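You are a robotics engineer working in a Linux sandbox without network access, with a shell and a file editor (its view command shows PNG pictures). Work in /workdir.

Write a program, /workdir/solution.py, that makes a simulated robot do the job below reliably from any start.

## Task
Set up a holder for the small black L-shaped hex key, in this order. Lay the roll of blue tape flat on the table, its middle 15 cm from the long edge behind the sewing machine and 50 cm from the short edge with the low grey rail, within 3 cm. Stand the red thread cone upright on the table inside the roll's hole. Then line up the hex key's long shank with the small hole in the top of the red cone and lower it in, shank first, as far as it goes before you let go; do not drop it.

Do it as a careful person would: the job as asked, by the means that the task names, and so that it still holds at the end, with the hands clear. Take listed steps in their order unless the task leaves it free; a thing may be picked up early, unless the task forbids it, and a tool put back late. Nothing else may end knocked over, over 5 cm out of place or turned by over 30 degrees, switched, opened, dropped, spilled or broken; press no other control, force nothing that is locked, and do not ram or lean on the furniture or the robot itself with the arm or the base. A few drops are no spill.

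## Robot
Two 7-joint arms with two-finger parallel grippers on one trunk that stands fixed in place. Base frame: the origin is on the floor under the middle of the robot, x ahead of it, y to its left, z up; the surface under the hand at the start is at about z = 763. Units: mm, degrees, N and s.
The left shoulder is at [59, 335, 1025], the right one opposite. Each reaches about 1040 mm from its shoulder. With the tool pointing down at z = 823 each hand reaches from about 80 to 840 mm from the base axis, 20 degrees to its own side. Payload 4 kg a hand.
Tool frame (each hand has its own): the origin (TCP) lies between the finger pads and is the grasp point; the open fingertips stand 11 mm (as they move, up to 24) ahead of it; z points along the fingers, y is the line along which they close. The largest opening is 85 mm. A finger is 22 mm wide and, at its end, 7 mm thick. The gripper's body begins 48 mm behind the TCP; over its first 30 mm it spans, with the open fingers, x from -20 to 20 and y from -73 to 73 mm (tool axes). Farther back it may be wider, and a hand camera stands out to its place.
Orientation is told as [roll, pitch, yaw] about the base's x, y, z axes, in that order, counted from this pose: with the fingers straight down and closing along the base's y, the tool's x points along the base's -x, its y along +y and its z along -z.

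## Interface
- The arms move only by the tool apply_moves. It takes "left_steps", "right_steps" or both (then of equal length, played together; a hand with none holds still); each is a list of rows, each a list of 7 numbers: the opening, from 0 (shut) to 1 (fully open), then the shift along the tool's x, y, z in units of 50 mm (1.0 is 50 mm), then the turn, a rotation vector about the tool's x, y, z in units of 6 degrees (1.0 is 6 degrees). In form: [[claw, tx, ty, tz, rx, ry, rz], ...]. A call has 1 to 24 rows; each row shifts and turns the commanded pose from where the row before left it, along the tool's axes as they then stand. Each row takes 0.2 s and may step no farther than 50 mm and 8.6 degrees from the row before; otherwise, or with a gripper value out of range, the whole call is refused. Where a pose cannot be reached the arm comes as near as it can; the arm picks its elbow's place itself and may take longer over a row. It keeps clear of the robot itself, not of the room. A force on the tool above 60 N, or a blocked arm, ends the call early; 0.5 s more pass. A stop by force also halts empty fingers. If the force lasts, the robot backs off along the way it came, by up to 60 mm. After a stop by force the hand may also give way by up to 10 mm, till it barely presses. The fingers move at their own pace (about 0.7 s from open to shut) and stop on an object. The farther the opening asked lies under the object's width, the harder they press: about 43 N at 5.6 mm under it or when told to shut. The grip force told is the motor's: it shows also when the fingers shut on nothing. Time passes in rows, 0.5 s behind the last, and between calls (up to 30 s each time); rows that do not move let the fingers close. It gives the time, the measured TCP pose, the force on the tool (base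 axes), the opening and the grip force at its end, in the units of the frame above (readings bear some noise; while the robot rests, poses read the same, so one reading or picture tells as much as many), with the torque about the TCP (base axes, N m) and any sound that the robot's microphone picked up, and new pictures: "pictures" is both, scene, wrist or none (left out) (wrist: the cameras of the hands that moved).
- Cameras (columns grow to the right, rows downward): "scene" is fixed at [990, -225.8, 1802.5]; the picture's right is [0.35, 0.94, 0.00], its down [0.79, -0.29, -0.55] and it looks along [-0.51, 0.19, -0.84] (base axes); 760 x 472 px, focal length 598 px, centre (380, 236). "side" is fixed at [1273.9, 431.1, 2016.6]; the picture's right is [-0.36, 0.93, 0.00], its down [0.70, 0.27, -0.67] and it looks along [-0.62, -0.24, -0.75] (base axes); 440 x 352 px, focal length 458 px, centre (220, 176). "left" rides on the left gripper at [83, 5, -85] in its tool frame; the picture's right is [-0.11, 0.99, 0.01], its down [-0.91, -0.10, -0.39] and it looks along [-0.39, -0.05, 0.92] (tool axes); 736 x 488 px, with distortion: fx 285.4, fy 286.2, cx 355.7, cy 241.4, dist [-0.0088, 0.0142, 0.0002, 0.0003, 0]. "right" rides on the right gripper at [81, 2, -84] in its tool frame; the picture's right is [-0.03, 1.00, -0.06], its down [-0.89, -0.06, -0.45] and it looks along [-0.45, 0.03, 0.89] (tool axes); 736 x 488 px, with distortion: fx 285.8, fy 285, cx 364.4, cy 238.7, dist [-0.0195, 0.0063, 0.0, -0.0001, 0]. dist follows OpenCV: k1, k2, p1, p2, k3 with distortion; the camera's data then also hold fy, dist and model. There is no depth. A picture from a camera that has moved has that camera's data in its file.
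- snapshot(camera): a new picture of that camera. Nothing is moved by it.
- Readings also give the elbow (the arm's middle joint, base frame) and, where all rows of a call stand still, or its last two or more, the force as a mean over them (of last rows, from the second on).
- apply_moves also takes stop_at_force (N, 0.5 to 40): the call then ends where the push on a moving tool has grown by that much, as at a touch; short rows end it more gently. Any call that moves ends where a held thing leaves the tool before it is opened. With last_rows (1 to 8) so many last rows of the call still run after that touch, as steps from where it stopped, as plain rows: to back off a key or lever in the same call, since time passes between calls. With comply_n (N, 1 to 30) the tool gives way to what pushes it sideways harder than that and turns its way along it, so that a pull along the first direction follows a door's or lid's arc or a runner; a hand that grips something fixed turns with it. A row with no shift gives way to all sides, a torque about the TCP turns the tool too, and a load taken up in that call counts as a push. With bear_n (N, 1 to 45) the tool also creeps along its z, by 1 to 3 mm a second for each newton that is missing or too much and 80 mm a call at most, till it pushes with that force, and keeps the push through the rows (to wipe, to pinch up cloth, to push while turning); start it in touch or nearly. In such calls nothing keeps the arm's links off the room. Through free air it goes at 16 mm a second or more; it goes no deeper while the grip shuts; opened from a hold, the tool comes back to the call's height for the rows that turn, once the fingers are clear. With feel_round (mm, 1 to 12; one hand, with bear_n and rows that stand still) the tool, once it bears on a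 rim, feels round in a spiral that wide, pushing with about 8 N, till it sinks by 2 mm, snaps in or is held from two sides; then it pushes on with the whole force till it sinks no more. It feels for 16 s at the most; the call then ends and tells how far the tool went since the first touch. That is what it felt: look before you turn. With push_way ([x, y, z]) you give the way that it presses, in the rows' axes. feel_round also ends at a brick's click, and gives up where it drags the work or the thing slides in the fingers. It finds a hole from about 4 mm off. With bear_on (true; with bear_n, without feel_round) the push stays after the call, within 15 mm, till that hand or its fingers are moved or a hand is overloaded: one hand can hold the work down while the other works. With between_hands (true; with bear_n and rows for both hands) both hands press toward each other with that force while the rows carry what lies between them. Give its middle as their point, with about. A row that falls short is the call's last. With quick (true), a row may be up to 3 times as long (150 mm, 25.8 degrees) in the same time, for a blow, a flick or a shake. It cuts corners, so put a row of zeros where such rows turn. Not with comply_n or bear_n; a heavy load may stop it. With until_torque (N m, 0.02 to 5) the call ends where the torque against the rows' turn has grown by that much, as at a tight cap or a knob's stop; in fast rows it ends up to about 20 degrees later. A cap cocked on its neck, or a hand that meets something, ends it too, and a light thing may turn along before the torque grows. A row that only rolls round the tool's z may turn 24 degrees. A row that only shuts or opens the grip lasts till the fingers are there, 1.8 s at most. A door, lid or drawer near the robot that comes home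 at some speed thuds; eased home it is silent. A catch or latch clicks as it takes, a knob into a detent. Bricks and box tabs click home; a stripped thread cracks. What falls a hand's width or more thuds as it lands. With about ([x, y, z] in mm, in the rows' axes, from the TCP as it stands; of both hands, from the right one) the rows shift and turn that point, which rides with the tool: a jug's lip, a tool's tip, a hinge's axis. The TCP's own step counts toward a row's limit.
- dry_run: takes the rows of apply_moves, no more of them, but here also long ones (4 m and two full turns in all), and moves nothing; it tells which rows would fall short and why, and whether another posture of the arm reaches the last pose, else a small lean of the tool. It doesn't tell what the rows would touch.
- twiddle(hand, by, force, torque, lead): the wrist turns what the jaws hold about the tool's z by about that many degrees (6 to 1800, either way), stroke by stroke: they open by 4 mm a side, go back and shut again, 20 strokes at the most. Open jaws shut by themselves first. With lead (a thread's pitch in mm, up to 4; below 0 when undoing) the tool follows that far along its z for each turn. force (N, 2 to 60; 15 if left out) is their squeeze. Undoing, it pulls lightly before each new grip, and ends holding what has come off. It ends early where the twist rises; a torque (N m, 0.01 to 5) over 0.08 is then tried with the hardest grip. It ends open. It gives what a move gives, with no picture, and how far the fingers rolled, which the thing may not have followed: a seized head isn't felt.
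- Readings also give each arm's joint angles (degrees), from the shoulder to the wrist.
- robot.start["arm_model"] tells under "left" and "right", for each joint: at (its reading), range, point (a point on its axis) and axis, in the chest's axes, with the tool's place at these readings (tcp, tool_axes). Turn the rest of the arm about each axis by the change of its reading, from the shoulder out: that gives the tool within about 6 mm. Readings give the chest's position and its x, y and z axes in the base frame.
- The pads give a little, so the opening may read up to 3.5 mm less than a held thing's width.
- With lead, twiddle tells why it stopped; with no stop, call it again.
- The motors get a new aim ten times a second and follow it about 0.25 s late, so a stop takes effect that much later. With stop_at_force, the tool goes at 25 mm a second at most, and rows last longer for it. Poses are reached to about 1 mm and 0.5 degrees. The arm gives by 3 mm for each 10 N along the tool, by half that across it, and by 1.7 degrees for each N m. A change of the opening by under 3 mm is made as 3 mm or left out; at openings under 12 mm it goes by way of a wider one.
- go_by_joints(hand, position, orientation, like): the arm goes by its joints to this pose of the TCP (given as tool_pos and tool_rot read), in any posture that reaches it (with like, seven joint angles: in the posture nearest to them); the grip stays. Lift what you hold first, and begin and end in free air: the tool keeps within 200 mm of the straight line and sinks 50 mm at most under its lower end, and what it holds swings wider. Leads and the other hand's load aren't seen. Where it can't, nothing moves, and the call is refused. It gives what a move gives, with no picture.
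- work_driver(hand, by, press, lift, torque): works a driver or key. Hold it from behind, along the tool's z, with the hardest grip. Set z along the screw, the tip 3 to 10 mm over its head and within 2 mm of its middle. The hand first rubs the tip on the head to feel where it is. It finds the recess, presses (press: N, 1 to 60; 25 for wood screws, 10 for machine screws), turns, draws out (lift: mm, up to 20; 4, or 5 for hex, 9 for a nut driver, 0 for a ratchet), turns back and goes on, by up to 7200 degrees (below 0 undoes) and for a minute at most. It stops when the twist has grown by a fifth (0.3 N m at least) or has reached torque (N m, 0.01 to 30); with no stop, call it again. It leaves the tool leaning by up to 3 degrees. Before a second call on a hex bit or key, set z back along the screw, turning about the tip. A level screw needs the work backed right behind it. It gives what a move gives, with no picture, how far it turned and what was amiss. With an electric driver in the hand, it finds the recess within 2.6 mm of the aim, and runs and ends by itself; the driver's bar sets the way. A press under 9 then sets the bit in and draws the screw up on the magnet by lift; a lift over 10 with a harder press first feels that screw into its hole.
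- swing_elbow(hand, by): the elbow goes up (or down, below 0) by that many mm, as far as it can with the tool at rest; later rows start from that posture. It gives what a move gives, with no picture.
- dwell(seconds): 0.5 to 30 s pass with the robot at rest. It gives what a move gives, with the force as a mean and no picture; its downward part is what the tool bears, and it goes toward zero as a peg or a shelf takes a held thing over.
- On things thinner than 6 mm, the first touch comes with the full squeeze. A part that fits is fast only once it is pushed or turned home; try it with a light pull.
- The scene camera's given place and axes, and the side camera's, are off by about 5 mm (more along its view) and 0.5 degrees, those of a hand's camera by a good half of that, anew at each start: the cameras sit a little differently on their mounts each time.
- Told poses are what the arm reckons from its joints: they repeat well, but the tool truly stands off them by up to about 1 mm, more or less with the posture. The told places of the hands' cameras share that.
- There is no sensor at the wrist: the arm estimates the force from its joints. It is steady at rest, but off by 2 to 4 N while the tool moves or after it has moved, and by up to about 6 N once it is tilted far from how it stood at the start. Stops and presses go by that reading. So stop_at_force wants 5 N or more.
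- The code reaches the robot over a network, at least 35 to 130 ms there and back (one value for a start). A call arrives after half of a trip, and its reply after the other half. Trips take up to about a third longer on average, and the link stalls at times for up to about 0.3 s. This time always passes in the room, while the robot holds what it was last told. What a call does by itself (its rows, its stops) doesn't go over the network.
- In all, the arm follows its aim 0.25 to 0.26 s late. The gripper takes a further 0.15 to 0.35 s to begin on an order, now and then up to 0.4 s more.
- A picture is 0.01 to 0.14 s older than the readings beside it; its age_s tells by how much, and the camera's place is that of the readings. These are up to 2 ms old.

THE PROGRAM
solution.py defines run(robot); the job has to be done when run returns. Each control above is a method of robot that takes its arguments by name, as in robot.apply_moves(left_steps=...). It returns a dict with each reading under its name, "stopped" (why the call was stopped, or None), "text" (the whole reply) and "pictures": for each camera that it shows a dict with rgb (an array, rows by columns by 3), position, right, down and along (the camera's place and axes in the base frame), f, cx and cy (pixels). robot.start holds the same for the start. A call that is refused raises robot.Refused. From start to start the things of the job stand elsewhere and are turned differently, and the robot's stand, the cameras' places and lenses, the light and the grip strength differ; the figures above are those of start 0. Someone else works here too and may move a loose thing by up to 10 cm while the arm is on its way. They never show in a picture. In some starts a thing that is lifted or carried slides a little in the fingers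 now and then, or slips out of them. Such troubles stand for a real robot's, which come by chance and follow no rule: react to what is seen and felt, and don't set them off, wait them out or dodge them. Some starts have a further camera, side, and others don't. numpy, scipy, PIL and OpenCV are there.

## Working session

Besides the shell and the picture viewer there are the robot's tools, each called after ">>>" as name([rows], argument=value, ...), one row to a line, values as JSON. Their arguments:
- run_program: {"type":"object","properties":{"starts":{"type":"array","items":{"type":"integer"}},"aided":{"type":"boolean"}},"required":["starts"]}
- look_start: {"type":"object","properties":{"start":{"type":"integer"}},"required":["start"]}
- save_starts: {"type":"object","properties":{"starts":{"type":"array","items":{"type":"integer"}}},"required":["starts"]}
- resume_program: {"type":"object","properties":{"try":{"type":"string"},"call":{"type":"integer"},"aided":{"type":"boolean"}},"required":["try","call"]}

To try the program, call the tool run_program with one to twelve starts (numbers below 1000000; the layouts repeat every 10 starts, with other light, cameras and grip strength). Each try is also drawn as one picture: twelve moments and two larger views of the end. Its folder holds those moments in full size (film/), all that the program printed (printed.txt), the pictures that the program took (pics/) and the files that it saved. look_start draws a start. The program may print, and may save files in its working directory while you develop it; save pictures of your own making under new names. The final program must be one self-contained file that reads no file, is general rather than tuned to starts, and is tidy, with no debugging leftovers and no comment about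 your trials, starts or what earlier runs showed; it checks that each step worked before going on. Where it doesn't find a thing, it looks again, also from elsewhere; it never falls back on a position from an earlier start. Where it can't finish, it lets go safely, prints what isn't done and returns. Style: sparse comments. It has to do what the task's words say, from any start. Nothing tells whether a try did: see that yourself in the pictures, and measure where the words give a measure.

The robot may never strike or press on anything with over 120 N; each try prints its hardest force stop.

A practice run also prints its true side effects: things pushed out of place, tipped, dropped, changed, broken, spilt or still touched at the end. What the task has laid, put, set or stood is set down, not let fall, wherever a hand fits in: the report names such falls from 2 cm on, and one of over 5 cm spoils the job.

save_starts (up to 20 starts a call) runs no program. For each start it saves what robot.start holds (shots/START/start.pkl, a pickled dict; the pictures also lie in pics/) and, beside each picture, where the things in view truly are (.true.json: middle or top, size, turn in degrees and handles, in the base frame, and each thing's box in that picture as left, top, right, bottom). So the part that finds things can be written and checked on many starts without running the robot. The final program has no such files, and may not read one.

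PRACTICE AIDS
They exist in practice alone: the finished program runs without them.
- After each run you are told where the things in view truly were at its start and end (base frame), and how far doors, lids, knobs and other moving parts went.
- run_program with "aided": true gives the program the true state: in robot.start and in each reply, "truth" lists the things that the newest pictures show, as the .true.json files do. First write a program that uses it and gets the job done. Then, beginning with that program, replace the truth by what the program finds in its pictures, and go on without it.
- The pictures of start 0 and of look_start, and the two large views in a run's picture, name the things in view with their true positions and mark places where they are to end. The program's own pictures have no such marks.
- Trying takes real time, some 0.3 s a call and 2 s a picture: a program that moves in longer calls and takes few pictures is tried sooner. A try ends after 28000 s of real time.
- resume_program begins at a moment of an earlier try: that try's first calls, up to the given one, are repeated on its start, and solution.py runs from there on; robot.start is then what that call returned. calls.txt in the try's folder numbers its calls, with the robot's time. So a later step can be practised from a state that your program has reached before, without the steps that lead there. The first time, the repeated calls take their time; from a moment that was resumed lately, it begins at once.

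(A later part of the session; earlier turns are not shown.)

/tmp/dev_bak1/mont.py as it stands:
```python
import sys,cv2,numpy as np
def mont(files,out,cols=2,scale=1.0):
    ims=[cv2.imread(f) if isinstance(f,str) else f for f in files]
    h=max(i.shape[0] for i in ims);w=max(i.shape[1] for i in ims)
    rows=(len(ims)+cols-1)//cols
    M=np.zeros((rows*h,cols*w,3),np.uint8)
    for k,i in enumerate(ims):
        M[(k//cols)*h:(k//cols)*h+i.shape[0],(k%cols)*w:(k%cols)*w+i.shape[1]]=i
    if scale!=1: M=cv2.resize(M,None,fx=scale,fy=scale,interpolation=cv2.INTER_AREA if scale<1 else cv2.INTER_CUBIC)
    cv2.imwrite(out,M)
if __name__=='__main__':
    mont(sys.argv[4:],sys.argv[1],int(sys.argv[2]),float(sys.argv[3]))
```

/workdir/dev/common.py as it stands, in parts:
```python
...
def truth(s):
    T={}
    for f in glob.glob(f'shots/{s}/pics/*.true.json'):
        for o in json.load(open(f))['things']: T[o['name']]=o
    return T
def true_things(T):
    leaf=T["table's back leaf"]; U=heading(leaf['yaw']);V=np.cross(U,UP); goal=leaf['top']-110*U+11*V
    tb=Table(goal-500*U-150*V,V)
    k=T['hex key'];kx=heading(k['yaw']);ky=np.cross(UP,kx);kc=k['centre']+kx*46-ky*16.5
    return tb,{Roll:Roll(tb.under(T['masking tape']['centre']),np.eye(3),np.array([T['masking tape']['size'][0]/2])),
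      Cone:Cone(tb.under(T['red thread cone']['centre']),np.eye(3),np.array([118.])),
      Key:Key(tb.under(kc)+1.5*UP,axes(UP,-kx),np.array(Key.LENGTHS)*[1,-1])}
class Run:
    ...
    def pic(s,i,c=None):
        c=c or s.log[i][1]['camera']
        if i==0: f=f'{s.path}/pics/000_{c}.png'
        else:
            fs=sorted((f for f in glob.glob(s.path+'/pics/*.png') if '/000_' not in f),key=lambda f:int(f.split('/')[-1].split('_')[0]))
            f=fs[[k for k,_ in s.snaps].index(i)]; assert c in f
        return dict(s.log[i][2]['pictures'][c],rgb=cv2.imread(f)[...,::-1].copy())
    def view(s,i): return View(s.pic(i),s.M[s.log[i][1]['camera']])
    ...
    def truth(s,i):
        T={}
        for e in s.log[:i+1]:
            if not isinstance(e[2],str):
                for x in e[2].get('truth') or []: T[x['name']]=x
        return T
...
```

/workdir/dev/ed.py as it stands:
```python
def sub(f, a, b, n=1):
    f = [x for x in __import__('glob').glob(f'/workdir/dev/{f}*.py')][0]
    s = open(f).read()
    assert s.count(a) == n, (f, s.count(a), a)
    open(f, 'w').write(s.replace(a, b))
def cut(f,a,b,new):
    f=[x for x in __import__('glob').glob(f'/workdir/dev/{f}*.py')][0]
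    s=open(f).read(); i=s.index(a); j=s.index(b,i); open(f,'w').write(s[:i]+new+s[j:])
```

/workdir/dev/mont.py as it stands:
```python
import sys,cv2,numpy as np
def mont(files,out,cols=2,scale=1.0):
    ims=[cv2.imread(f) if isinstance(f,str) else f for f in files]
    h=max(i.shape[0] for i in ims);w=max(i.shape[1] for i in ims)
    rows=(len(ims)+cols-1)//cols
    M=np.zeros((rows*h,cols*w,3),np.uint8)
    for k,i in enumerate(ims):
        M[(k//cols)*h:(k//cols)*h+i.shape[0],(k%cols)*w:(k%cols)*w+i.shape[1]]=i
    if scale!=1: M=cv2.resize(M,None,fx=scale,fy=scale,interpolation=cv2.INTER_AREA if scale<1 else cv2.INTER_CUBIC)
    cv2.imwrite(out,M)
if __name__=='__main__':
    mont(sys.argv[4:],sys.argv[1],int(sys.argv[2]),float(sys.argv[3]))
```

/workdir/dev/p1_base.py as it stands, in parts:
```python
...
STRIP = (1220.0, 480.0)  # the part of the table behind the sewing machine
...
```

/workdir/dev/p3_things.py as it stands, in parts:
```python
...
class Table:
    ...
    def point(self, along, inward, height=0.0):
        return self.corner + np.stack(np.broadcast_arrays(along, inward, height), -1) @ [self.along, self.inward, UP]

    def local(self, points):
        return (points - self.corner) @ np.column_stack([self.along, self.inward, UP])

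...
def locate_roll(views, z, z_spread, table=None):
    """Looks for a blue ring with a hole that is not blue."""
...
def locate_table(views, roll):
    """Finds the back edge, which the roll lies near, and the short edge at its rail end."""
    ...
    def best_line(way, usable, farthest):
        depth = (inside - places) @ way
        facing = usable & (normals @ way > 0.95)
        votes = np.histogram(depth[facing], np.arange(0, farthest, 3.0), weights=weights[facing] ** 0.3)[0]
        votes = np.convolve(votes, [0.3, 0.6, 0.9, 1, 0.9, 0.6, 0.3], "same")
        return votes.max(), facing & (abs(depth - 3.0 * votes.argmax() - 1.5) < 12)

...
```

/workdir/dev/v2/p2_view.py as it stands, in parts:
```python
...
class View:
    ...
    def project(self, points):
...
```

```bash
cd /workdir && cat dev/p3_things.py
```

```text
# ---------------------------------------------------------------- the things

def silhouette(view, points, count=60):
    """Indices of the points that lie on their convex outline in the view, and its normals there."""
    pixels = view.project(points)
    hull = cv2.convexHull(pixels.astype(np.float32))[:, 0].astype(float)
    sides = np.roll(hull, -1, 0) - hull
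    ends = np.cumsum(norm(sides))
    at = (np.arange(count) + 0.5) * ends[-1] / count
    k = np.searchsorted(ends, at)
    along = unit(sides[k])
    normals = along[:, ::-1] * [1, -1]
    apart = pixels - (hull[k] + sides[k] - along * (ends[k] - at)[:, None])[:, None]
    merit = (apart * normals[:, None]).sum(-1) - 0.05 * abs((apart * along[:, None]).sum(-1))
    return merit.argmax(1), normals


def circles(radii, heights, count):
    ring = heading(np.arange(count) * 360.0 / count)
    return np.concatenate([ring * r + UP * z for r, z in zip(radii, heights)])


@dataclass(eq=False)
class Thing:
    origin: np.ndarray
    axes: np.ndarray
    size: np.ndarray

    SLIP, PLAY = (5.0, 1.5, 5.0), (2.0, 8.0, 2.0)  # in the fingers, along and about the tool's axes

    @cached_property
    def points(self):
        return self.origin + self.shape() @ self.axes.T

    @property
    def axis(self):
        return self.axes[:, 2]

    def carried(self, start, end):
        """The thing after the hand that holds it has gone from one pose to another."""
        turn = end[1] @ start[1].T
        return replace(self, origin=end[0] + turn @ (self.origin - start[0]), axes=turn @ self.axes)

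    def pose_like(self, other, pose):
        """The pose that is to this thing what the given pose is to the other."""
        turn = self.axes @ other.axes.T
        return self.origin + turn @ (pose[0] - other.origin), turn @ pose[1]

    @property
    def foot(self):
        return self.origin

    def set_at(self, spot, turn=0.0):
        """The thing righted, turned about the vertical and with its foot at the spot."""
        return self.carried((self.foot, np.eye(3)), (spot, spin(UP * turn) @ swing_onto(self.axis, UP)))

    def in_hand(self, views, pose):
        """Fitted to the views from several turns in the fingers of the hand that holds it."""
        best = None
        for share in (0.0, 1.5, -1.5, 3.0, -3.0):
            turn = spin(share * max(self.PLAY) * pose[1][:, np.argmax(self.PLAY)])
            found = self.carried(pose, (pose[0], turn @ pose[1])).refined(
                views, self.SLIP, self.PLAY, reaches=(12, 8, 5, 3, 2), about=backed(pose, -15))
            if best is None or sum(found[1]) > sum(best[1]) + 0.03:
                best = found
            if min(best[1]) > 0.6:
                break
        return best

    def refined(self, views, shift, tilt=0.01, size=0.01, reaches=(6, 3, 2), about=None):
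        """Fitted to the views, with the given freedom along and around the axes of the pose about."""
        pivot, frame = about or (self.origin, np.eye(3))

        def varied(x):
            turn = spin(frame @ x[3:6])
            return replace(self, origin=pivot + frame @ x[:3] + turn @ (self.origin - pivot),
                           axes=turn @ self.axes, size=self.size + x[6:])

        spread = np.concatenate([np.ones(3) * shift, np.ones(3) * tilt, np.ones(len(self.size)) * size])
        x, shares = fit(lambda x: varied(x).points, lambda x, view: varied(x).outlines(view), views, spread, reaches)
        return varied(x), shares

    def inner_edge(self, view, image, least, count):
        """The outline of a hole in the top: the last points of the shape."""
        index = np.arange(len(self.points))[-count:]
        rim = self.points[index]
        inward = unit(rim.mean(0) - rim)
        return Outline(index, picture_normals(view, rim, np.cross(self.axis, inward), inward), image, least)


class Roll(Thing):
    """The origin is the middle of its underside, the size its outer radius."""
    NAME, WIDTH, OPENING, LIFT = "roll", 18.0, 45.0, 18.0
    CORE, HOLE, HEIGHT = 0.728, 0.675, 0.445  # as shares of the radius

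    @property
    def radius(self):
        return self.size[0]

    @property
    def top(self):
        return self.origin + self.axis * self.HEIGHT * self.radius

    def shape(self):
        side = circles([1, 1, 1], np.linspace(0, self.HEIGHT, 3), 90)
        return np.concatenate([side, circles([self.CORE], [self.HEIGHT], 60)]) * self.radius

    def outlines(self, view):
        return [Outline(*silhouette(view, self.points[:-60]), view.blueness, 0.1, weight=0.5),
                self.inner_edge(view, view.blueness, 0.1, 60)]

    def surrounds(self, thing):
        return norm(level(thing.origin - self.origin)) < 0.3 * self.radius

    def hides(self, view, points):
        rays, depths = view.place - points, self.top[2] - points[:, 2]
        passed = points + rays * np.linspace(0, depths / rays[:, 2], 6)[..., None]
        radii = norm(level(passed - self.origin)) / self.radius
        return (depths > 0) & ((radii > self.HOLE - 0.03) & (radii < 1.03)).any(0)

    def grasps(self):
        """Costs and poses for taking it by its wall."""
        found = []
        for way, side, lean in product(spokes(UP, 18), (1, -1), (0, 15, 25, -15)):
            frame = downward(way, lean)
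            tips = self.origin + side * (1 + self.HOLE) / 2 * self.radius * frame[:, 1]
            found.append((abs(lean), backed((tips + UP * (9 + 0.18 * abs(lean)), frame), tip_reach(self.OPENING))))
        return found


@dataclass(eq=False)
class Cone(Thing):
    """The origin is the middle of its foot, the size its height."""
    roll: Roll = None

    NAME, WIDTH, OPENING, LIFT = "red cone", 46.0, 72.0, 38.0
    HEIGHT = 118.0

    @property
    def top(self):
        return self.origin + self.axis * self.size[0]

    @property
    def upright(self):
        return angle(self.axis, UP) < 14

    def shape(self):
        heights = np.concatenate([[8.0], np.linspace(11, 106, 14), [108.0]])
        thread = circles(np.interp(heights, [8, 11, 106, 108], [31.5, 33.0, 21.5, 20.0]), heights, 60)
        return np.concatenate([thread, circles([9.0], [self.HEIGHT], 24)]) * self.size[0] / self.HEIGHT

    def shown(self, view, points):
        return ~self.roll.hides(view, points) if self.roll else slice(None)

    def outlines(self, view):
        index, normals = silhouette(view, self.points[:-24])
        shown = self.shown(view, self.points[index])
        found = [Outline(index[shown], normals[shown], view.redness, 0.08)]
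        if angle(view.place - self.top, self.axis) < 60 and view.pixels_per_mm(self.top) > 0.9:
            found.append(self.inner_edge(view, np.log(view.rgb.min(2) + 0.15), 0.15, 24))
        return found

    def grasps(self):
        if angle(self.axis, UP) < 45:
            tilt = swing_onto(UP, self.axis)
            return [(abs(lean), (self.top - 13 * self.axis, tilt @ downward(way, lean)))
                    for way, lean in product(spokes(UP, 18), (0, 15, 30, 45, -15))]
        footward, place = unit(level(-self.axis)), self.origin + 80 * self.axis + 7 * UP
        return [(45 - lean, (place, downward(side * footward, side * lean)))
                for side, lean in product((1, -1), (45, 30, 15, 0))]


class Key(Thing):
    """The origin is its corner, the size how far the shank reaches along x and the short arm along y (either way)."""
    NAME, WIDTH, OPENING, LIFT = "hex key", 3.0, 20.0, 28.0
    LENGTHS = (93.5, 34.5)
    SLIP, PLAY = (1.5, 0.7, 1.5), (6.0, 2.0, 1.0)
    REACH = 57.0  # from the middle of the shank to the end of the short arm
    SPAN = 55.0  # the opening with which it is pushed and turned on the table
    TURNING_ROOM = 38.0  # how far from the edge it has to lie for that
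    FOOTING = 16.0  # how much of the short arm stays on the table when the rest juts over the edge
    BITE = 10.0  # how far the fingertips then reach past it

    @property
    def shank(self):
        return self.axes[:, 0]

    @property
    def arm(self):
        return self.axes[:, 1] * np.sign(self.size[1])

    @property
    def tip(self):
        return self.origin + self.shank * self.size[0]

    @property
    def foot(self):
        return self.origin + self.shank * 45 - UP * self.WIDTH / 2

    def hung_at(self, corner, way):
        """The key with its shank straight down and its short arm pointing that way."""
        return replace(self, origin=corner, axes=axes(np.cross(way, UP) * np.sign(self.size[1]), -UP))

    def stroke_pose(self, spot, turn, side, lean, gap=10.0):
        """A pose with the fingertips on the table, that far from touching the shank.

        They stand behind it to push it to the spot or, without a spot, to either side of it to turn it.
        """
        if spot is None:
            tips, frame = self.foot, downward(side * spin(UP * np.sign(turn) * (65 - 2.5 * gap)) @ self.shank, 0)
        else:
            way = self.arm * np.sign(self.arm @ (spot - self.foot))
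            frame = downward(side * way, -side * lean)
            tips = self.foot - (self.WIDTH / 2 + gap) * way - side * FINGER_WIDTH / 2 * frame[:, 0]
        return backed((tips, frame), tip_reach(self.SPAN))

    def after(self, spot, turn):
        return self.set_at(self.foot if spot is None else level(spot) + UP * self.foot[2], turn)

    def arm_grasps(self, clear):
        """By the end of the short arm, with the fingers that far clear of the corner."""
        tips = self.origin + (clear + FINGER_WIDTH / 2) * self.arm - UP * self.BITE
        return [(cost, backed((tips, downward(side * self.arm, 0)), tip_reach(self.OPENING)))
                for cost, side in ((0, -1), (40, 1))]

    def shape(self):
        shank, arm = np.diag([*self.size, 0])[:2]
        return np.concatenate([np.outer(np.linspace(0.08, 0.94, 24), shank),
                               np.outer(np.linspace(0.2, 0.88, 10), arm), [shank, arm]])

    def outlines(self, view):
        lines = view.dark_lines(self.WIDTH * view.pixels_per_mm(self.points.mean(0)))
        ways = np.array([self.shank] * 24 + [self.arm] * 10 + [self.shank, self.arm])
        along = unit(view.project(self.points + ways) - view.project(self.points))
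        return [Outline(np.arange(34), along[:34, ::-1] * [1, -1], lines, 0.1, find_ridges),
                Outline(np.arange(34, 36), along[34:], lines, 0.08, weight=2.0)]


@dataclass(eq=False)
class Table:
    """corner: where the back edge meets the rail's edge; along runs down the back edge, inward away from it."""
    corner: np.ndarray
    inward: np.ndarray
    edge: float = 0.0  # how far inward of that line the back edge was last seen from close by

    @property
    def along(self):
        return np.cross(UP, self.inward)

    @property
    def z(self):
        return self.corner[2]

    def point(self, along, inward, height=0.0):
        return self.corner + np.stack(np.broadcast_arrays(along, inward, height), -1) @ [self.along, self.inward, UP]

    def local(self, points):
        return (points - self.corner) @ np.column_stack([self.along, self.inward, UP])

    def under(self, point):
        return level(point) + UP * self.z

    def on_strip(self, points, margin=0.0):
        place = self.local(points)[..., :2]
        return np.all((place >= margin) & (place <= np.array(STRIP) - margin), -1)


def floor_plan(z, step):
    x, y = np.meshgrid(np.arange(0, 1400, step), np.arange(-1000, 1000, step))
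    return np.stack([x, y, np.full(x.shape, z)], -1)


def locate_roll(views, z, z_spread, table=None):
    """Looks for a blue ring with a hole that is not blue."""
    step = 4.0
    grid = floor_plan(z + 24, step)
    radius = np.hypot(*np.mgrid[-24:25, -24:25]) * step
    ring, hole, around = (radius > 42) & (radius < 53), radius < 30, (radius > 82) & (radius < 94)
    pattern = (ring / ring.sum() - hole / hole.sum() - 0.5 * around / around.sum()).astype(np.float32)
    votes = sum(np.maximum(cv2.filter2D(v.seen_at(np.float32(v.blueness > 0.14), grid), -1, pattern) - 0.2, 0)
                for v in views)
    if table:
        votes = votes * table.on_strip(grid)
    if votes.max() < 0.3:
        return None
    roll = Roll(grid.reshape(-1, 3)[votes.argmax()] - UP * 24, np.eye(3), np.array([56.0]))
    roll, shares = roll.refined(views, (15, 15, z_spread), size=5, reaches=(14, 10, 6, 4))
    return roll if max(shares) > 0.4 else None


def locate_table(views, roll):
    """Finds the back edge, which the roll lies near, and the short edge at its rail end."""
    if not roll:
        return None
    step, inside = 3.0, roll.origin
    grid = floor_plan(inside[2], step)
    places, normals, weights = [], [], []
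    for view in views:
        low = view.rgb.min(2)
        light = cv2.GaussianBlur(view.seen_at(np.minimum(low, 1.0), grid), (0, 0), 1.0)
        slope = np.stack([cv2.Sobel(light, cv2.CV_32F, 1, 0), cv2.Sobel(light, cv2.CV_32F, 0, 1)], -1)
        edge = cv2.Canny(*(np.int16(s * 500) for s in np.moveaxis(slope, 2, 0)), 120, 180, L2gradient=True) > 0
        place, normal = grid[edge], np.pad(unit(slope[edge]), ((0, 0), (0, 1)))
        keep = view.covers(view.project(place - 12 * normal))
        keep &= view.seen_at(low, place - 12 * normal) < 0.72 * view.seen_at(low, place + 12 * normal)
        for depth in (12, 30, 60):
            keep &= view.seen_at(view.bare, place + depth * normal) > 0.5
        place, normal = place[keep], normal[keep]
        from_outside = ((view.place - place) * normal).sum(1) < 0
        sharpness = norm(view.project(place + normal) - view.project(place))
        places.append(place)
        normals.append(normal)
        weights.append(np.where(from_outside, 0.3, 1.0) * sharpness * np.sqrt(view.weight))
    places, normals, weights = map(np.concatenate, (places, normals, weights))

    def best_line(way, usable, farthest):
        depth = (inside - places) @ way
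        facing = usable & (normals @ way > 0.95)
        votes = np.histogram(depth[facing], np.arange(0, farthest, 3.0), weights=weights[facing] ** 0.3)[0]
        votes = np.convolve(votes, [0.3, 0.6, 0.9, 1, 0.9, 0.6, 0.3], "same")
        return votes.max(), facing & (abs(depth - 3.0 * votes.argmax() - 1.5) < 12)

    inward = max(heading(np.arange(-100, 100, 0.5)), key=lambda way: best_line(way, True, STRIP[1])[0])
    _, back = best_line(inward, True, STRIP[1])
    if back.sum() * step < 400:
        return None
    middle = np.average(places[back], 0, weights[back])
    along = np.cross(UP, inward)
    lean = np.polyfit((places[back] - middle) @ along, (places[back] - middle) @ inward, 1, w=weights[back])[0]
    inward = unit(inward - lean * along)
    along, depth = np.cross(UP, inward), (places - middle) @ inward
    _, side = best_line(along, (depth > 10) & (depth < 260), STRIP[0])
    if side.sum() * step < 100:
        return None
    return Table(middle + along * np.average((places[side] - middle) @ along, weights=weights[side] ** 2), inward)


def locate_edge(view, table, near):
    """How far inward of the table's line the back edge shows beside a point; None if it does not show."""
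    points = table.point(table.local(near)[0] + np.linspace(-70, 70, 40), 0)
    outline = Outline(np.arange(len(points)), picture_normals(view, points, table.along, -table.inward),
                      np.clip(view.rgb.min(2), 0.15, 0.8), 0.1)
    x, shares = fit(lambda x: points + np.outer(x[0] + x[1] * np.linspace(-1, 1, len(points)), table.inward),
                    lambda x, _: [outline], [view], [5, 1], (10, 5, 3))
    return x[0] if shares[0] > 0.3 and table.local(view.place)[1] > 0 else None


def red_overlap(cone, views):
    """How well the cone's thread covers what is red around it, summed over the views."""
    total, thread = 0.0, cone.points[:-24:4]
    for view in views:
        pixels = view.project(thread[cone.shown(view, thread)])
        shown = view.covers(pixels).sum() / max(len(pixels), 1)
        if shown < 0.1:
            continue
        margin = 15 * view.pixels_per_mm(cone.origin)
        low = np.maximum(pixels.min(0) - margin, 0).astype(int)
        high = np.minimum(pixels.max(0) + margin, view.size).astype(int)
        red = view.redness[low[1]:high[1], low[0]:high[0]] > 0.14
        model = cv2.fillConvexPoly(np.zeros(red.shape, np.uint8), cv2.convexHull(np.int32(pixels - low + 0.5)), 1) > 0
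        total += shown * max((red & model).sum() / max((red | model).sum(), 1) - 0.5, -0.15)
    return total


def locate_cone(views, table, roll):
    """Tries the cone, standing and lying, at each red patch over the table."""
    standing, lying = [], []
    for view in views:
        red = cv2.morphologyEx(np.uint8(view.redness > 0.17), cv2.MORPH_OPEN, np.ones((3, 3), np.uint8))
        _, _, stats, middles = cv2.connectedComponentsWithStats(red)
        for area, pixel in zip(stats[1:, cv2.CC_STAT_AREA], middles[1:]):
            high, low = view.on_plane(pixel, table.z + 52), view.on_plane(pixel, table.z + 29)
            if table.on_strip(high, -20) and 900 < area / view.pixels_per_mm(high) ** 2 < 16000:
                standing.append((high, UP))
                lying += [(low, unit(way - 0.12 * UP)) for way in spokes(UP, 18)]
    found = {}
    for guesses in filter(None, (standing, lying)):
        cones = [Cone(middle - 52 * axis, axes(axis, spokes(axis, 1)[0]), np.array([Cone.HEIGHT]), roll)
                 for middle, axis in guesses]
        cone = max(cones, key=lambda cone: red_overlap(cone, views))
        cone, _ = cone.refined(views, (15, 15, 8), 12, reaches=(16, 12, 8, 5, 4))
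        if cone.upright and cone.origin[2] < table.z + 15:
            cone = replace(cone, origin=table.under(cone.origin + 52 * cone.axis), axes=np.eye(3))
        cone, shares = cone.refined(views, (5, 5, 0.5), reaches=(5, 3))
        if max(shares) > 0.45 and cone.points[:, 2].min() > table.z - 20:
            found[cone] = red_overlap(cone, views) + sum(shares) + 0.15 * cone.upright
    return max(found, key=found.get, default=None)


def key_in_view(view, table, area):
    """The best dark stroke of the shank's length in an area of the table, as a key, and its contrast."""
    step = 1.5
    grid = table.point(*np.meshgrid(*(np.arange(low, high, step) for low, high in area.T)), Key.WIDTH / 2)
    seen = view.covers(view.project(grid), 6) & (table.local(grid)[..., 1] > table.edge + 2)
    if not seen.any():
        return None, 0.0
    width = Key.WIDTH * view.pixels_per_mm(grid[seen][norm(grid[seen] - view.place).argmin()])
    on_table = seen & (view.seen_at(cv2.erode(closed(view.bare, width), np.ones((3, 3), np.uint8)), grid) > 0.5)
    plan = np.minimum(view.seen_at(view.dark_lines(width), grid), 0.45) * on_table
    plan = cv2.GaussianBlur(cv2.dilate(plan, np.ones((3, 3), np.uint8)), (0, 0), 0.7) - cv2.blur(plan, (15, 15))
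    middles = np.argwhere(plan > 0.08)[:, ::-1]
    if not len(middles):
        return None, 0.0
    middles = middles[::len(middles) // 2500 + 1]

    def mean_along(image, starts, ways, first, last):
        cells = np.int32(starts[..., None, :] + ways[..., None, :] * np.linspace(first, last, 6)[:, None] / step + 0.5)
        return image[np.clip(cells[..., 1], 0, len(image) - 1), np.clip(cells[..., 0], 0, image.shape[1] - 1)].mean(-1)

    ways = heading(np.arange(0, 180, 2.5))[:, :2]
    parts = np.array([mean_along(plan, middles[:, None], ways, *span)
                      for span in ((-41, -16), (-12, 12), (16, 41), (-74, -54), (54, 74))])
    scores = 0.5 * (parts[:3].mean(0) + parts[:3].min(0)) - np.maximum(parts[3:].max(0), 0)
    best = np.unravel_index(scores.argmax(), scores.shape)
    middle, way, contrast = middles[best[0]], ways[best[1]], scores[best]
    guessed = np.where(on_table, plan, 0.4 * contrast)
    corner, shank, arm = max(((middle - end * way * half / step, end * way, side * way[::-1] * [1, -1])
                              for end, side, half in product((1, -1), (1, -1), np.arange(39, 56, step))),
                             key=lambda o: mean_along(guessed, o[0], o[2], 8, 30) - 0.01 * o[2][1])
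    contrast += 0.5 * mean_along(guessed, corner, arm, 8, 30)
    shank, arm = (way @ [table.along, table.inward] for way in (shank, arm))
    size = np.multiply(Key.LENGTHS, [1, np.cross(shank, arm)[2]])
    return Key(table.point(*(area[0] + corner * step), Key.WIDTH / 2), axes(UP, shank), size), contrast


def locate_key(views, table, near=None):
    area = np.array([(20.0, -40.0), STRIP])
    if near is not None:
        area = np.clip(table.local(near)[:2] + [[-220], [220]], *area)
    found = [(*key_in_view(view, table, area), view) for view in views]
    found = sorted((f for f in found if f[1] > 0.1), key=lambda f: -f[1])
    for key, _, view in found:
        if sum(contrast for other, contrast, _ in found if norm(other.foot - key.foot) < 35) > 0.3:
            key, shares = key.refined([view], (5, 5, 0.01), (0.01, 0.01, 4), 2, reaches=(8, 6, 4))
            if shares[0] > 0.55:
                return key
    return None


def key_on_rim(view, cone):
    """Whether the key's short arm shows dark across the white rim of the cone's hole."""
    cone, shares = cone.refined([view], (5, 5, 0.01), reaches=(8, 5, 3, 2))
    rim = view.seen_at(view.rgb.min(2), cone.top + spokes(UP, 72) * np.linspace(9.5, 12.5, 5)[:, None, None]).max(0)
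    return shares[0] > 0.4 and rim.min() < 0.68 * np.median(rim)


def locate_clutter(views, table, things):
    """Points that fill whatever else stands on the table, as far as no view sees past them."""
    grid = table.point(*np.mgrid[20:STRIP[0]:5, 20:STRIP[1]:5, 2:Cone.HEIGHT + 5:10])
    shown, free = np.zeros((2, *grid.shape[:3]), bool)
    for view in views:
        bare = 1 - closed(1 - closed(view.bare, 0), 9)  # pale spots on a thing are not the table
        strange = np.uint8(bare < 0.5)
        fingers = slice(int(view.centre[1]), None)
        strange[fingers] &= ((view.bright > 0.4) | (np.ptp(view.rgb, axis=2) > 0.13))[fingers]
        for thing in things:
            outline = cv2.convexHull(np.int32(view.project(thing.points)))
            cv2.polylines(cv2.fillConvexPoly(strange, outline, 0), [outline], True, 0, 13)
        shown |= view.seen_at(np.float32(strange), grid) > 0.5
        free |= view.seen_at(bare, grid) > 0.5
    ground = cv2.morphologyEx(np.uint8(shown & ~free)[..., 0].copy(), cv2.MORPH_OPEN, np.ones((5, 5), np.uint8))
    filled = binary_dilation(ground > 0)[..., None] & binary_dilation(np.logical_and.accumulate(~free, 2))
    return grid[filled]
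```

```bash
cd /workdir && cat dev/p4_kin.py dev/p5_arms.py
```

```text
# ---------------------------------------------------------------- the arms' kinematics

def line(start, end, step=30.0, turn_step=7.0, long_way=False):
    """Evenly spaced poses after start, up to end."""
    turn = Rotation.from_matrix(end[1] @ start[1].T).as_rotvec(degrees=True)
    if long_way:
        turn = turn - 360 * unit(turn)
    count = int(max(1, np.ceil(norm(end[0] - start[0]) / step), np.ceil(norm(turn) / turn_step)))
    shares = np.arange(1, count + 1)[:, None] / count
    return list(zip(start[0] + shares * (end[0] - start[0]), spin(shares * turn) @ start[1]))


def route(poses, step=30.0, turn_step=7.0):
    return [pose for a, b in zip(poses, poses[1:]) for pose in line(a, b, step, turn_step)]


def shifted(pose, by):
    return pose[0] + by, pose[1]


def backed(pose, by):
    return shifted(pose, -by * pose[1][:, 2])


def in_poses(points, poses):
    return np.array([position + points @ frame.T for position, frame in poses])


def apart(a, b):
    """The distance between two poses, a degree counting as a millimetre."""
    return max(norm(a[0] - b[0]), np.degrees(Rotation.from_matrix(a[1].T @ b[1]).magnitude()))


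def nearest(grasps, pose):
    return min((grasp for _, grasp in grasps), key=partial(apart, pose), default=NOWHERE)


def zyz_angles(matrix, branch):
    return [np.arctan2(branch * matrix[1, 2], branch * matrix[0, 2]), branch * np.arccos(np.clip(matrix[2, 2], -1, 1)),
            np.arctan2(branch * matrix[2, 1], -branch * matrix[2, 0])]


class Chain:
    """One arm's joints, turned back to where they all read zero and the arm points straight up."""

    def __init__(self, start, side):
        model = start["arm_model"][side]
        chest = np.array(start["chest axes"], float)
        points = np.array([*model["point"], model["tcp"]]) @ chest + start["chest position"]
        ways = unit(np.array([*model["axis"], *model["tool_axes"]]) @ chest)
        for k, reading in enumerate(model["at"]):
            back = spin(-reading * ways[k]).T
            points[k + 1:] = (points[k + 1:] - points[k]) @ back + points[k]
            ways[k + 1:] = ways[k + 1:] @ back
        self.base, self.links = points[0], np.diff(points, axis=0)
        self.ways, self.tool = ways[:7], axes(ways[9], ways[7])
        self.crosses = np.cross(np.eye(3), self.ways[:, None])
        self.shoulder = level(points[0]) + UP * points[1, 2]
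        self.upper, self.fore, self.hand = np.diff(points[1::2, 2])
        self.limits = np.array(model["range"], float).T
        self.limits[0, 3] = 18.0  # the elbow stays bent

    def forward(self, joints):
        """The tool's pose, a point on each joint's axis, and these axes."""
        a = np.radians(joints)[:, None, None]
        turns = np.eye(3) + np.sin(a) * self.crosses + (1 - np.cos(a)) * (self.crosses @ self.crosses)
        frame, points, ways = np.eye(3), [self.base], []
        for turn, link, way in zip(turns, self.links, self.ways):
            frame = frame @ turn
            ways.append(frame @ way)
            points.append(points[-1] + frame @ link)
        return (points[-1], frame @ self.tool), np.array(points[:7]), np.array(ways)

    def slack(self, joints):
        """The room to the nearest limit; the elbow's bend needs less, as it follows from the pose alone."""
        return (np.minimum(joints - self.limits[0], self.limits[1] - joints) * [1, 1, 1, 2.5, 1, 1, 1]).min()

    def elbow_room(self, wrists):
        """How far the elbow is from its limits with the wrist at these places."""
        cosine = (norm(wrists - self.shoulder) ** 2 - self.upper ** 2 - self.fore ** 2) / (2 * self.upper * self.fore)
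        bend = np.degrees(np.arccos(np.clip(cosine, -1, 1)))
        return np.minimum(bend - self.limits[0, 3], self.limits[1, 3] - bend)

    def postures(self, pose, swings=(0.0,)):
        """Joint angles for a pose, with the elbow swung by the given angles from straight up."""
        reach = backed(pose, self.hand)[0] - self.shoulder
        out = (self.upper ** 2 - self.fore ** 2 + reach @ reach) / (2 * norm(reach))
        if abs(out) >= self.upper:
            return []
        way, found = unit(reach), []
        for swing in swings:
            rise = spin(way * swing) @ axes(way, UP)[:, 0]
            upper = way * out + rise * np.sqrt(self.upper ** 2 - out ** 2)
            hinge = np.cross(rise, way)
            shoulder, elbow = (axes(link, np.cross(hinge, link)) for link in (upper, reach - upper))
            first = min((zyz_angles(shoulder, branch) for branch in (1, -1)), key=lambda q: abs(q[2]))
            for branch in (1, -1):
                last = zyz_angles(elbow.T @ pose[1] @ self.tool.T, branch)
                joints = np.array([*np.degrees(first), angle(upper, reach - upper), *np.degrees(last)])
                found.append(joints * np.sign(self.ways.sum(1)))
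        return [joints for joints in found if self.slack(joints) > 5]

    def track(self, joints, poses, slack=3.0):
        """Joint angles along the poses with the least joint motion; None if they run into a limit."""
        found = []
        for position, frame in poses:
            for _ in range(6):
                (tcp, tool), points, ways = self.forward(joints)
                error = np.concatenate([position - tcp, 100 * np.cross(tool.T, frame.T).sum(0)])
                if norm(error) < 2:
                    break
                slopes = np.vstack([np.cross(ways, tcp - points).T, 200 * ways.T])
                joints = joints + np.degrees(slopes.T @ np.linalg.solve(slopes @ slopes.T + 25 * np.eye(6), error))
            else:
                return None
            if self.slack(joints) < slack:
                return None
            found.append(joints)
        return found


# ---------------------------------------------------------------- the arms

class Arm:
    """One arm with its gripper and camera. readings is shared with the other arm."""

    def __init__(self, robot, side, readings):
        self.robot, self.side, self.readings = robot, side, readings
        self.chain = Chain(robot.start, side)
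        self.opening = FULL_OPENING
        self.load = None  # what it holds, in the tool's frame
        self.mount, self.mount_share = np.zeros(3), 0.68
        self.first_view = self.view_of(robot.start["pictures"][side])
        position, frame = self.pose
        self.eye, self.gaze = (self.first_view.place - position) @ frame, self.first_view.axes[2] @ frame

    def reading(self, name):
        return np.array(self.readings[f"{self.side}_{name}"], float)

    @property
    def pose(self):
        turn = Rotation.from_euler("xyz", self.reading("tool_rot"), degrees=True)
        return self.reading("tool_pos"), turn.as_matrix() @ TOOL_DOWN

    @property
    def joints(self):
        return self.reading("joint angles")

    @property
    def held(self):
        return self.load.carried(NOWHERE, self.pose)

    @property
    def loaded(self):
        return self.load is not None and self.reading("grip_width") > 0.35 * self.load.WIDTH

    def hold(self, thing):
        self.load = thing.carried(self.pose, NOWHERE)

    def view_of(self, picture, weight=1.0):
        if self.mount_share < 0.9 and self.reading("grip_width") > FULL_OPENING - 1:
            mount, share = calibrate(View(picture), self.pose)
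            if share > self.mount_share:
                self.mount, self.mount_share = mount, share
        return View(picture, self.mount, weight)

    def look(self, weight=1.0):
        return self.view_of(self.robot.snapshot(camera=self.side)["pictures"][self.side], weight)

    def looking(self, place, target):
        """The pose in which the camera looks from a place at a target."""
        outward = level(target - self.chain.shoulder)
        frame = axes(target - place, outward) @ axes(self.gaze, heading(0.0)).T
        return place - frame @ self.eye, frame

    def call(self, control, **arguments):
        try:
            self.readings.update(control(**arguments))
        except self.robot.Refused as refusal:
            raise Setback(f"the {self.side} arm refused a move: {refusal}") from None
        return self.readings["stopped"]

    def follow(self, poses, **options):
        poses = [self.pose, *poses]
        for first in range(0, len(poses) - 1, 24):
            part = poses[first:first + 25]
            rows = [[self.opening / FULL_OPENING, *(b[0] - a[0]) @ a[1] / 50,
                     *Rotation.from_matrix(a[1].T @ b[1]).as_rotvec(degrees=True) / 6] for a, b in zip(part, part[1:])]
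            stopped = self.call(self.robot.apply_moves, **{f"{self.side}_steps": np.array(rows).tolist()}, **options)
            if stopped:
                return stopped
        return None

    def expect_at(self, pose, stopped):
        if stopped or apart(self.pose, pose) > 8:
            raise Setback(f"the {self.side} hand did not get where it was sent: {stopped or 'out of reach'}")

    def move(self, *poses, step=30.0, **options):
        self.expect_at(poses[-1], self.follow(route([self.pose, *poses], step), **options))

    def move_joints(self, pose, joints):
        angles = Rotation.from_matrix(pose[1] @ TOOL_DOWN).as_euler("xyz", degrees=True)
        self.expect_at(pose, self.call(self.robot.go_by_joints, hand=self.side, position=pose[0].tolist(),
                                       orientation=angles.tolist(), like=joints.tolist()))

    def feel(self, pose, step, expected=0.0):
        """Goes toward a pose till it touches, and returns how far short it ended.

        A stop that comes sooner than expected is tried again, as the force reading is noisy.
        """
        for _ in range(4):
            before = self.pose
            stopped = self.follow(line(before, pose, step, 2.0), stop_at_force=TOUCH_FORCE)
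            if not stopped or "as was asked" not in stopped:
                self.expect_at(pose, stopped)
                return 0.0
            if apart(self.pose, pose) < expected or apart(self.pose, before) < 2:
                break
        return apart(self.pose, pose)

    def grip(self, opening):
        self.opening = opening
        self.follow([self.pose] * 3)

    def let_go(self, opening):
        self.load = None
        self.grip(opening)


def hand_spheres(opening):
    """Spheres (x, y, z, radius, in the tool's frame) that wrap the fingers, the gripper, its camera and the wrist."""
    half, tip = opening / 2, tip_reach(opening)
    finger = np.array([*((x, half + 5, tip - back, 7) for x in (-5, 5) for back in (7, 19, 31)),
                       *np.linspace((0, half + 12, tip - 48, 18), (0, 44 + half / 5, -62, 22), 3)])
    body = [(0, 0, -66, 27), (0, 0, -96, 39), (0, 0, -122, 40), *((0, 0, z, 46) for z in range(-160, -290, -40))]
    camera = [(88, 0, -98, 35), (55, 0, -125, 30), (50, 0, -175, 45)]
    return np.concatenate([finger, finger * [1, -1, 1, 1], body, camera])


def crowding(gap):
    return np.maximum(AMPLE_GAP - gap, 0)


class Space:
    """The room that one arm has, between the things on the table and the rest of the robot."""
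    LINK_RADIUS = 50.0

    def __init__(self, table, obstacles, chain, other_chain, other_joints):
        self.table, self.chain = table, chain
        pose, points, _ = other_chain.forward(other_joints)
        robot = [in_poses(hand_spheres(FULL_OPENING)[:, :3], [pose])[0],
                 np.linspace(points[1], points[3], 12), np.linspace(points[3], points[5], 10),
                 np.linspace(chain.shoulder - 280 * UP, chain.shoulder, 8), np.linspace(700 * UP, 1800 * UP, 25)]
        self.robot, self.obstacles = cKDTree(np.concatenate(robot)), cKDTree(obstacles)

    def gaps(self, centres, radii):
        places = self.table.local(centres)
        reach = np.max(radii) + AMPLE_GAP
        return np.min([self.obstacles.query(centres, distance_upper_bound=reach)[0],
                       self.robot.query(centres, distance_upper_bound=reach + self.LINK_RADIUS)[0] - self.LINK_RADIUS,
                       *(((fixture - places) * [1, 1, -1]).max(-1) for fixture in FIXTURES),
                       STRIP[0] - places[..., 0]], 0) - radii

    def hand_gaps(self, poses, opening, load=None):
        spheres = hand_spheres(opening)
        if load:
            spheres = np.concatenate([spheres, np.pad(load.points[::len(load.points) // 75 + 1], ((0, 0), (0, 1)))])
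        centres, radii = in_poses(spheres[:, :3], poses), spheres[:, 3]
        places = self.table.local(centres)
        in_table = (places[..., 2] - radii < -4) & (places[..., 1] + radii > self.table.edge)
        return np.where(in_table, 0, self.gaps(centres, radii)).min(1)

    def track(self, joints, poses, slack=SLACK):
        """The joint angles at the last pose, if the arm gets through all of them with its forearm clear."""
        path = self.chain.track(joints, poses, slack)
        if path is None:
            return None
        points = np.array([self.chain.forward(joints)[1] for joints in path[::-3]])
        forearm = np.linspace(points[:, 3], points[:, 5], 6)
        clear = min(self.gaps(forearm, self.LINK_RADIUS).min(), forearm[..., 2].min() - self.table.z - self.LINK_RADIUS)
        return path[-1] if clear > 2 * slack else None

    def passage(self, start, end, opening, load, long_way=False):
        """The best clear way for the hand and its load: straight, round a side, or else over the top."""
        poses = [start, *line(start, end, 25.0, 12.0, long_way)]
        ramp = np.clip((0.5 - abs(np.linspace(-0.5, 0.5, len(poses)))) / 0.35, 0, 1)[:, None]
        side = np.cross(UP, unit(level(end[0] - start[0])))
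        detours = [(0, 0 * ramp)] + [(400 + rise, UP * rise + 0 * ramp) for rise in (70, 130, 180)]
        for size, sign in product(range(30, 250, 35), (1, -1)):
            detours += [(0.3 * size, sign * size * side * ramp), (0.6 * size, sign * size * side + 0 * ramp)]
        best, least = None, np.inf
        for cost, offsets in sorted(detours, key=lambda detour: detour[0]):
            if cost > least:
                break
            way = route([start, *map(shifted, poses, offsets), end], 26.0, 13.0)
            room = self.chain.elbow_room(in_poses(-self.chain.hand * UP, way))
            if room.min() < min(4.0, room[[0, -1]].min() - 0.3):
                continue
            gaps = self.hand_gaps(way, opening, load)
            overhang = np.maximum(60 - self.table.local(np.array([p for p, _ in way]))[:, :2].min(1), 0)
            cost += 3 * crowding(gaps).max() + 3 * crowding(gaps).mean() + 8 * overhang.mean()
            if gaps.min() > min(LEAST_GAP, gaps[0] - 1) and cost < least:
                best, least = way, cost
        return best

    def ways(self, start, load, endings):
        """Clear ways to carry the load from start through one of the endings, with that ending."""
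        opening = load.WIDTH
        for ending in endings:
            if not all(self.chain.postures(pose, SWINGS[:5]) for pose in ending):
                continue
            if self.hand_gaps(route(ending), load.OPENING).min() < LEAST_GAP:
                continue
            gaps = self.hand_gaps([start, ending[0], *route(ending[:-1])], opening, load)
            if gaps.min() < min(LEAST_GAP, gaps[0] - 1):
                continue
            far_turn = Rotation.from_matrix(ending[0][1] @ start[1].T).magnitude() > np.radians(110)
            for long_way in (False, True)[:1 + far_turn]:
                way = self.passage(start, ending[0], opening, load, long_way)
                if way:
                    yield way, ending

    def sweeps(self, start, load, endings):
        """Like ways, for fingertips that sweep the load over the table."""
        for touch, end in endings:
            swept = load.carried(NOWHERE, start).carried(touch, NOWHERE)
            gaps = self.hand_gaps([touch, *line(touch, end, 15.0)], Key.SPAN, swept)
            if gaps.min() > min(LEAST_GAP, gaps[0] - 1):
                yield line(start, touch), [touch, end]
```

```bash
cd /workdir && cat > dev/t_rail.py <<'EOF'
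exec(open('dev/common.py').read())
ims=[]
for name in sys.argv[1:]:
    r=Run(name)
    print(r.snaps[:8])
    i0,i1=r.snaps[4][0],r.snaps[5][0]
    views=[r.view(i0),r.view(i1)]
    T=r.truth(i1); tb,th=true_things(T)
    roll=locate_roll(views,tb.z,0.5,tb)
    t=locate_table(views,roll)
    print(name,tb.local(t.corner),tb.local(t.point(500,150)),tb.local(views[0].place))
    im=r.pic(i0)['rgb'][...,::-1].copy()
    for tt,col in((tb,(0,255,0)),(t,(0,0,255))):
        for q in views[0].project(np.concatenate([tt.point(0,np.arange(0,400,15)),tt.point(np.arange(0,600,15),0)])): cv2.circle(im,tuple(np.int32(q+0.5)),1,col,-1)
    ims.append(im)
cv2.imwrite('dev/o.png',np.concatenate(ims,1))
EOF
OMP_NUM_THREADS=1 python dev/t_rail.py 032_start147 026_start26
```

```text
[(3, 'right'), (4, 'left'), (7, 'right'), (16, 'left'), (23, 'right'), (24, 'left'), (25, 'right'), (26, 'left')]
032_start147 [13.46 -1.4  -0.63] [514.12 146.37  -0.63] [123.34 161.81 451.47]
[(3, 'right'), (4, 'left'), (12, 'right'), (13, 'left'), (16, 'right'), (20, 'right'), (22, 'right'), (26, 'right')]Traceback (most recent call last):
  File "/workdir/dev/t_rail.py", line 11, in <module>
    print(name,tb.local(t.corner),tb.local(t.point(500,150)),tb.local(views[0].place))
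                        ^^^^^^^^
AttributeError: 'NoneType' object has no attribute 'corner'
```

View /workdir/dev/o.png

```text
The path /workdir/dev/o.png does not exist. Please provide a valid path.
```

```bash
cd /workdir && OMP_NUM_THREADS=1 python dev/t_rail.py 032_start147 032_start141
```

```text
[(3, 'right'), (4, 'left'), (7, 'right'), (16, 'left'), (23, 'right'), (24, 'left'), (25, 'right'), (26, 'left')]
032_start147 [13.46 -1.4  -0.63] [514.12 146.37  -0.63] [123.34 161.81 451.47]
[(3, 'right'), (4, 'left'), (7, 'right'), (16, 'left'), (23, 'right'), (24, 'left'), (25, 'right'), (26, 'left')]
032_start141 [ 3.49 -8.14  0.71] [502.47 145.21   0.71] [118.06 155.52 446.52]
```

View /workdir/dev/o.png

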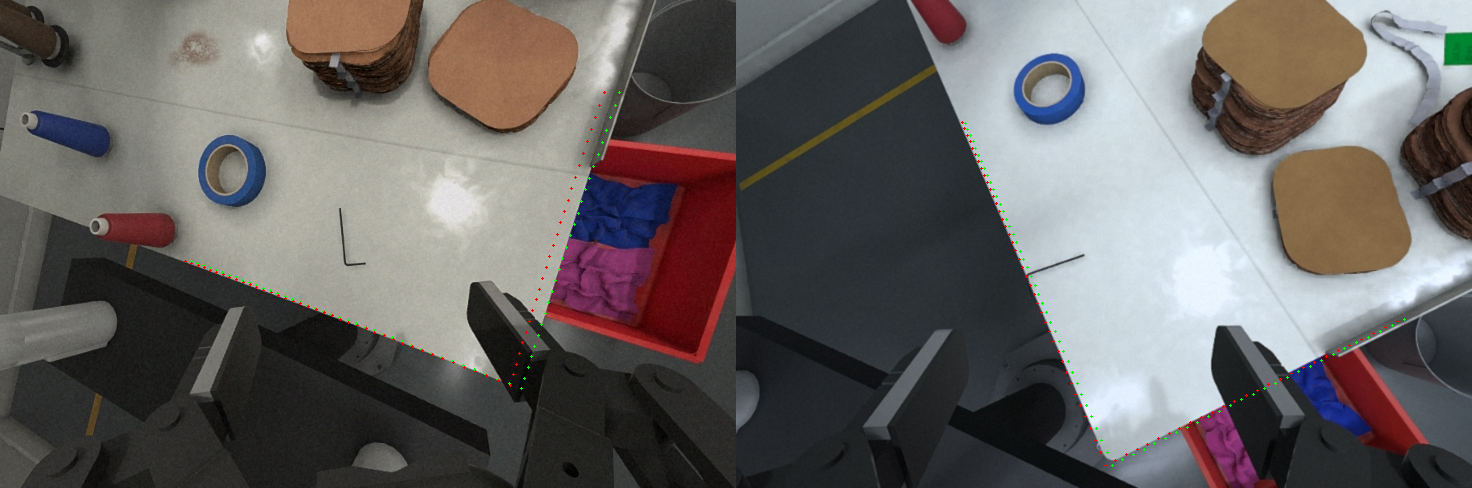

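```bash
cd /workdir && cat > dev/t_rail2.py <<'EOF'
exec(open('dev/common.py').read())
import inspect
src=open('dev/p3_things.py').read()
src=src[src.index('def locate_table'):src.index('def locate_edge')]
src=src.replace("    if side.sum() * step < 100:","    global DBG; DBG=dict(locals())\n    if side.sum() * step < 100:")
exec(src)
r=Run(sys.argv[1])
i0,i1=r.snaps[4][0],r.snaps[5][0]
views=[r.view(i0),r.view(i1)]
T=r.truth(i1); tb,th=true_things(T)
roll=locate_roll(views,tb.z,0.5,tb)
t=locate_table(views,roll)
P=DBG['places'];S=DBG['side']
ims=[]
for v,i in zip(views,(i0,i1)):
    im=r.pic(i)['rgb'][...,::-1].copy()
    for q,s in zip(v.project(P),S): cv2.circle(im,tuple(np.int32(q+0.5)),1,(0,0,255) if s else (0,255,0),-1)
    ims.append(im)
cv2.imwrite('dev/o.png',np.concatenate(ims,1))
print(np.c_[tb.local(P[S])[:,:2],DBG['weights'][S]][::3].T)
EOF
OMP_NUM_THREADS=1 python dev/t_rail2.py 032_start147
```

```text
[[ 15.13  14.98  14.82  14.66  14.5   14.35  14.19  14.03  13.88  13.72  13.56  13.41  13.25  13.09  12.93  12.78  12.62  12.46  15.31  15.15  14.99  14.83
   14.68  14.52  14.36  14.21  14.05  13.89]
 [ 11.6   20.6   29.6   38.59  47.59  56.59  65.59  74.59  83.59  92.59 101.59 110.58 119.58 128.58 137.58 146.58 155.58 164.58 173.63 182.63 191.62 200.62
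  209.62 218.62 227.62 236.62 245.62 254.61]
 [  0.34   0.35   0.35   0.34   0.34   0.34   0.34   0.34   0.35   0.35   0.35   0.35   0.35   0.35   0.34   0.35   0.35   0.35   0.35   0.35   0.35   0.35
    0.35   0.35   0.35   0.35   0.35   0.35]]
```

View /workdir/dev/o.png

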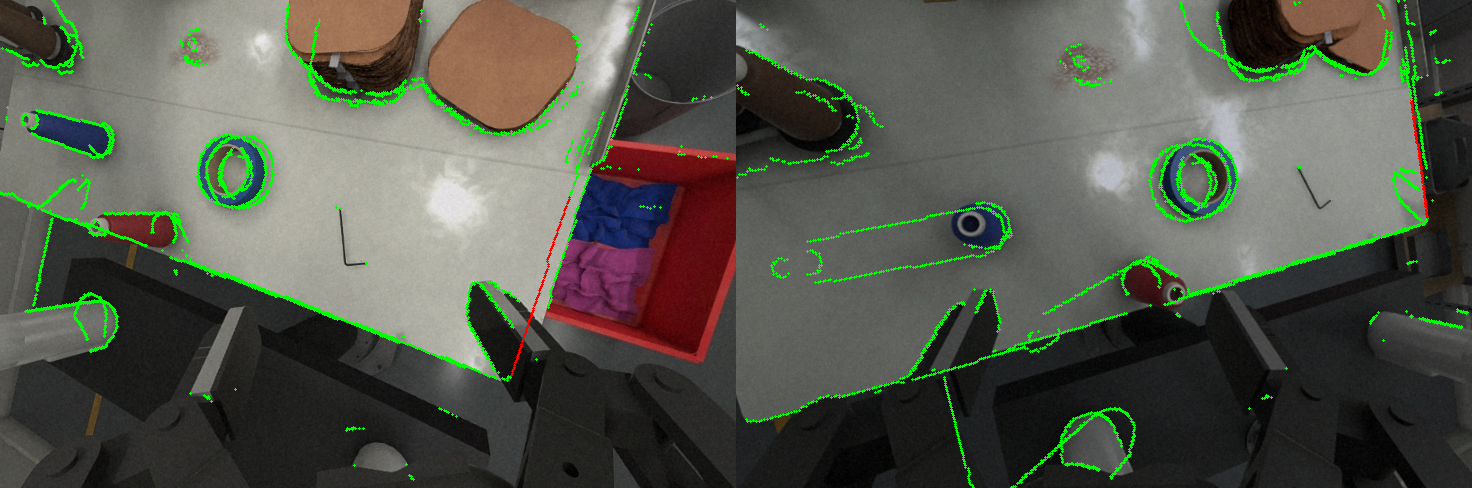

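```bash
cd /workdir && cat > dev/t_rail3.py <<'EOF'
exec(open('dev/common.py').read())
out=[]
for p in sorted(glob.glob('runs/029*')+glob.glob('runs/03[0-9]*')):
    try:
        r=Run(p)
    except Exception as e: continue
    i0,i1=r.snaps[4][0],r.snaps[5][0]
    views=[r.view(i0),r.view(i1)]
    T=r.truth(i1)
    try: tb,th=true_things(T)
    except KeyError: continue
    roll=locate_roll(views,tb.z,0.5,tb)
    t=locate_table(views,roll)
    out.append('%s %s'%(p[-3:], None if t is None else (tb.local(t.point(500,150))[:2]-[500,150]).round(1)))
print('; '.join(out))
EOF
OMP_NUM_THREADS=1 python dev/t_rail3.py
python - <<'EOF'
exec(open('dev/ed.py').read())
sub('p3','''    def best_line(way, usable, farthest):''','''    def best_line(way, usable, farthest, width=12):''')
sub('p3','''(abs(depth - 3.0 * votes.argmax() - 1.5) < 12)''','''(abs(depth - 3.0 * votes.argmax() - 1.5) < width)''')
sub('p3','''(depth > 10) & (depth < 260), STRIP[0])''','''(depth > 10) & (depth < 260), STRIP[0], 24)''')
sub('p3','''weights=weights[side] ** 2)''','''weights=weights[side] ** 4)''')
EOF
OMP_NUM_THREADS=1 python dev/t_rail3.py
```

```text
103 [ 2.  -2.2]; 105 [-0.8 -5.3]; 107 [ 1.4 -2.7]; 109 [ 0.4 -2.4]; 111 [ 3.2 -3.5]; 114 [ 2.6 -3.4]; 105 [-0.8 -5.3]; 107 [ 1.  -2.5]; 120 [-3.7 -3.5]; 121 [ 0.5 -2.6]; 122 [-3.2 -3.4]; 126 [ 5.1 -0.2]; 121 [ 2.2 -2.8]; 133 [ 2.1 -4.9]; 134 [ 1.8 -4.7]; 138 [ 1.2 -3.1]; 140 [ 0.2 -1.4]; 141 [ 2.5 -4.8]; 142 [ 4.5 -2.8]; 143 [ 1.2 -2. ]; 144 [ 0.2 -2.4]; 145 [-1.4 -3. ]; 146 [ 0.4 -3.7]; 147 [14.1 -3.6]; 148 [-0.9 -2.4]; 149 [ 0.4 -2.7]
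103 [ 1.9 -2.2]; 105 [ 0.1 -5.4]; 107 [ 1.1 -2.7]; 109 [ 0.2 -2.4]; 111 [ 8.  -3.5]; 114 [-2.  -3.4]; 105 [ 0.1 -5.3]; 107 [ 0.6 -2.5]; 120 [-6.6 -3.5]; 121 [ 0.5 -2.6]; 122 [-2.4 -3.4]; 126 [ 4.4 -0.2]; 121 [ 2.2 -2.8]; 133 [ 2.1 -4.9]; 134 [ 1.4 -4.7]; 138 [-0.3 -3.1]; 140 [-0.1 -1.4]; 141 [ 3.6 -4.8]; 142 [ 7.2 -2.8]; 143 [ 0.7 -2. ]; 144 [-0.3 -2.4]; 145 [-2.1 -3. ]; 146 [ 1.1 -3.7]; 147 [ 0.6 -3.6]; 148 [-0.1 -2.4]; 149 [ 0.6 -2.7]
```

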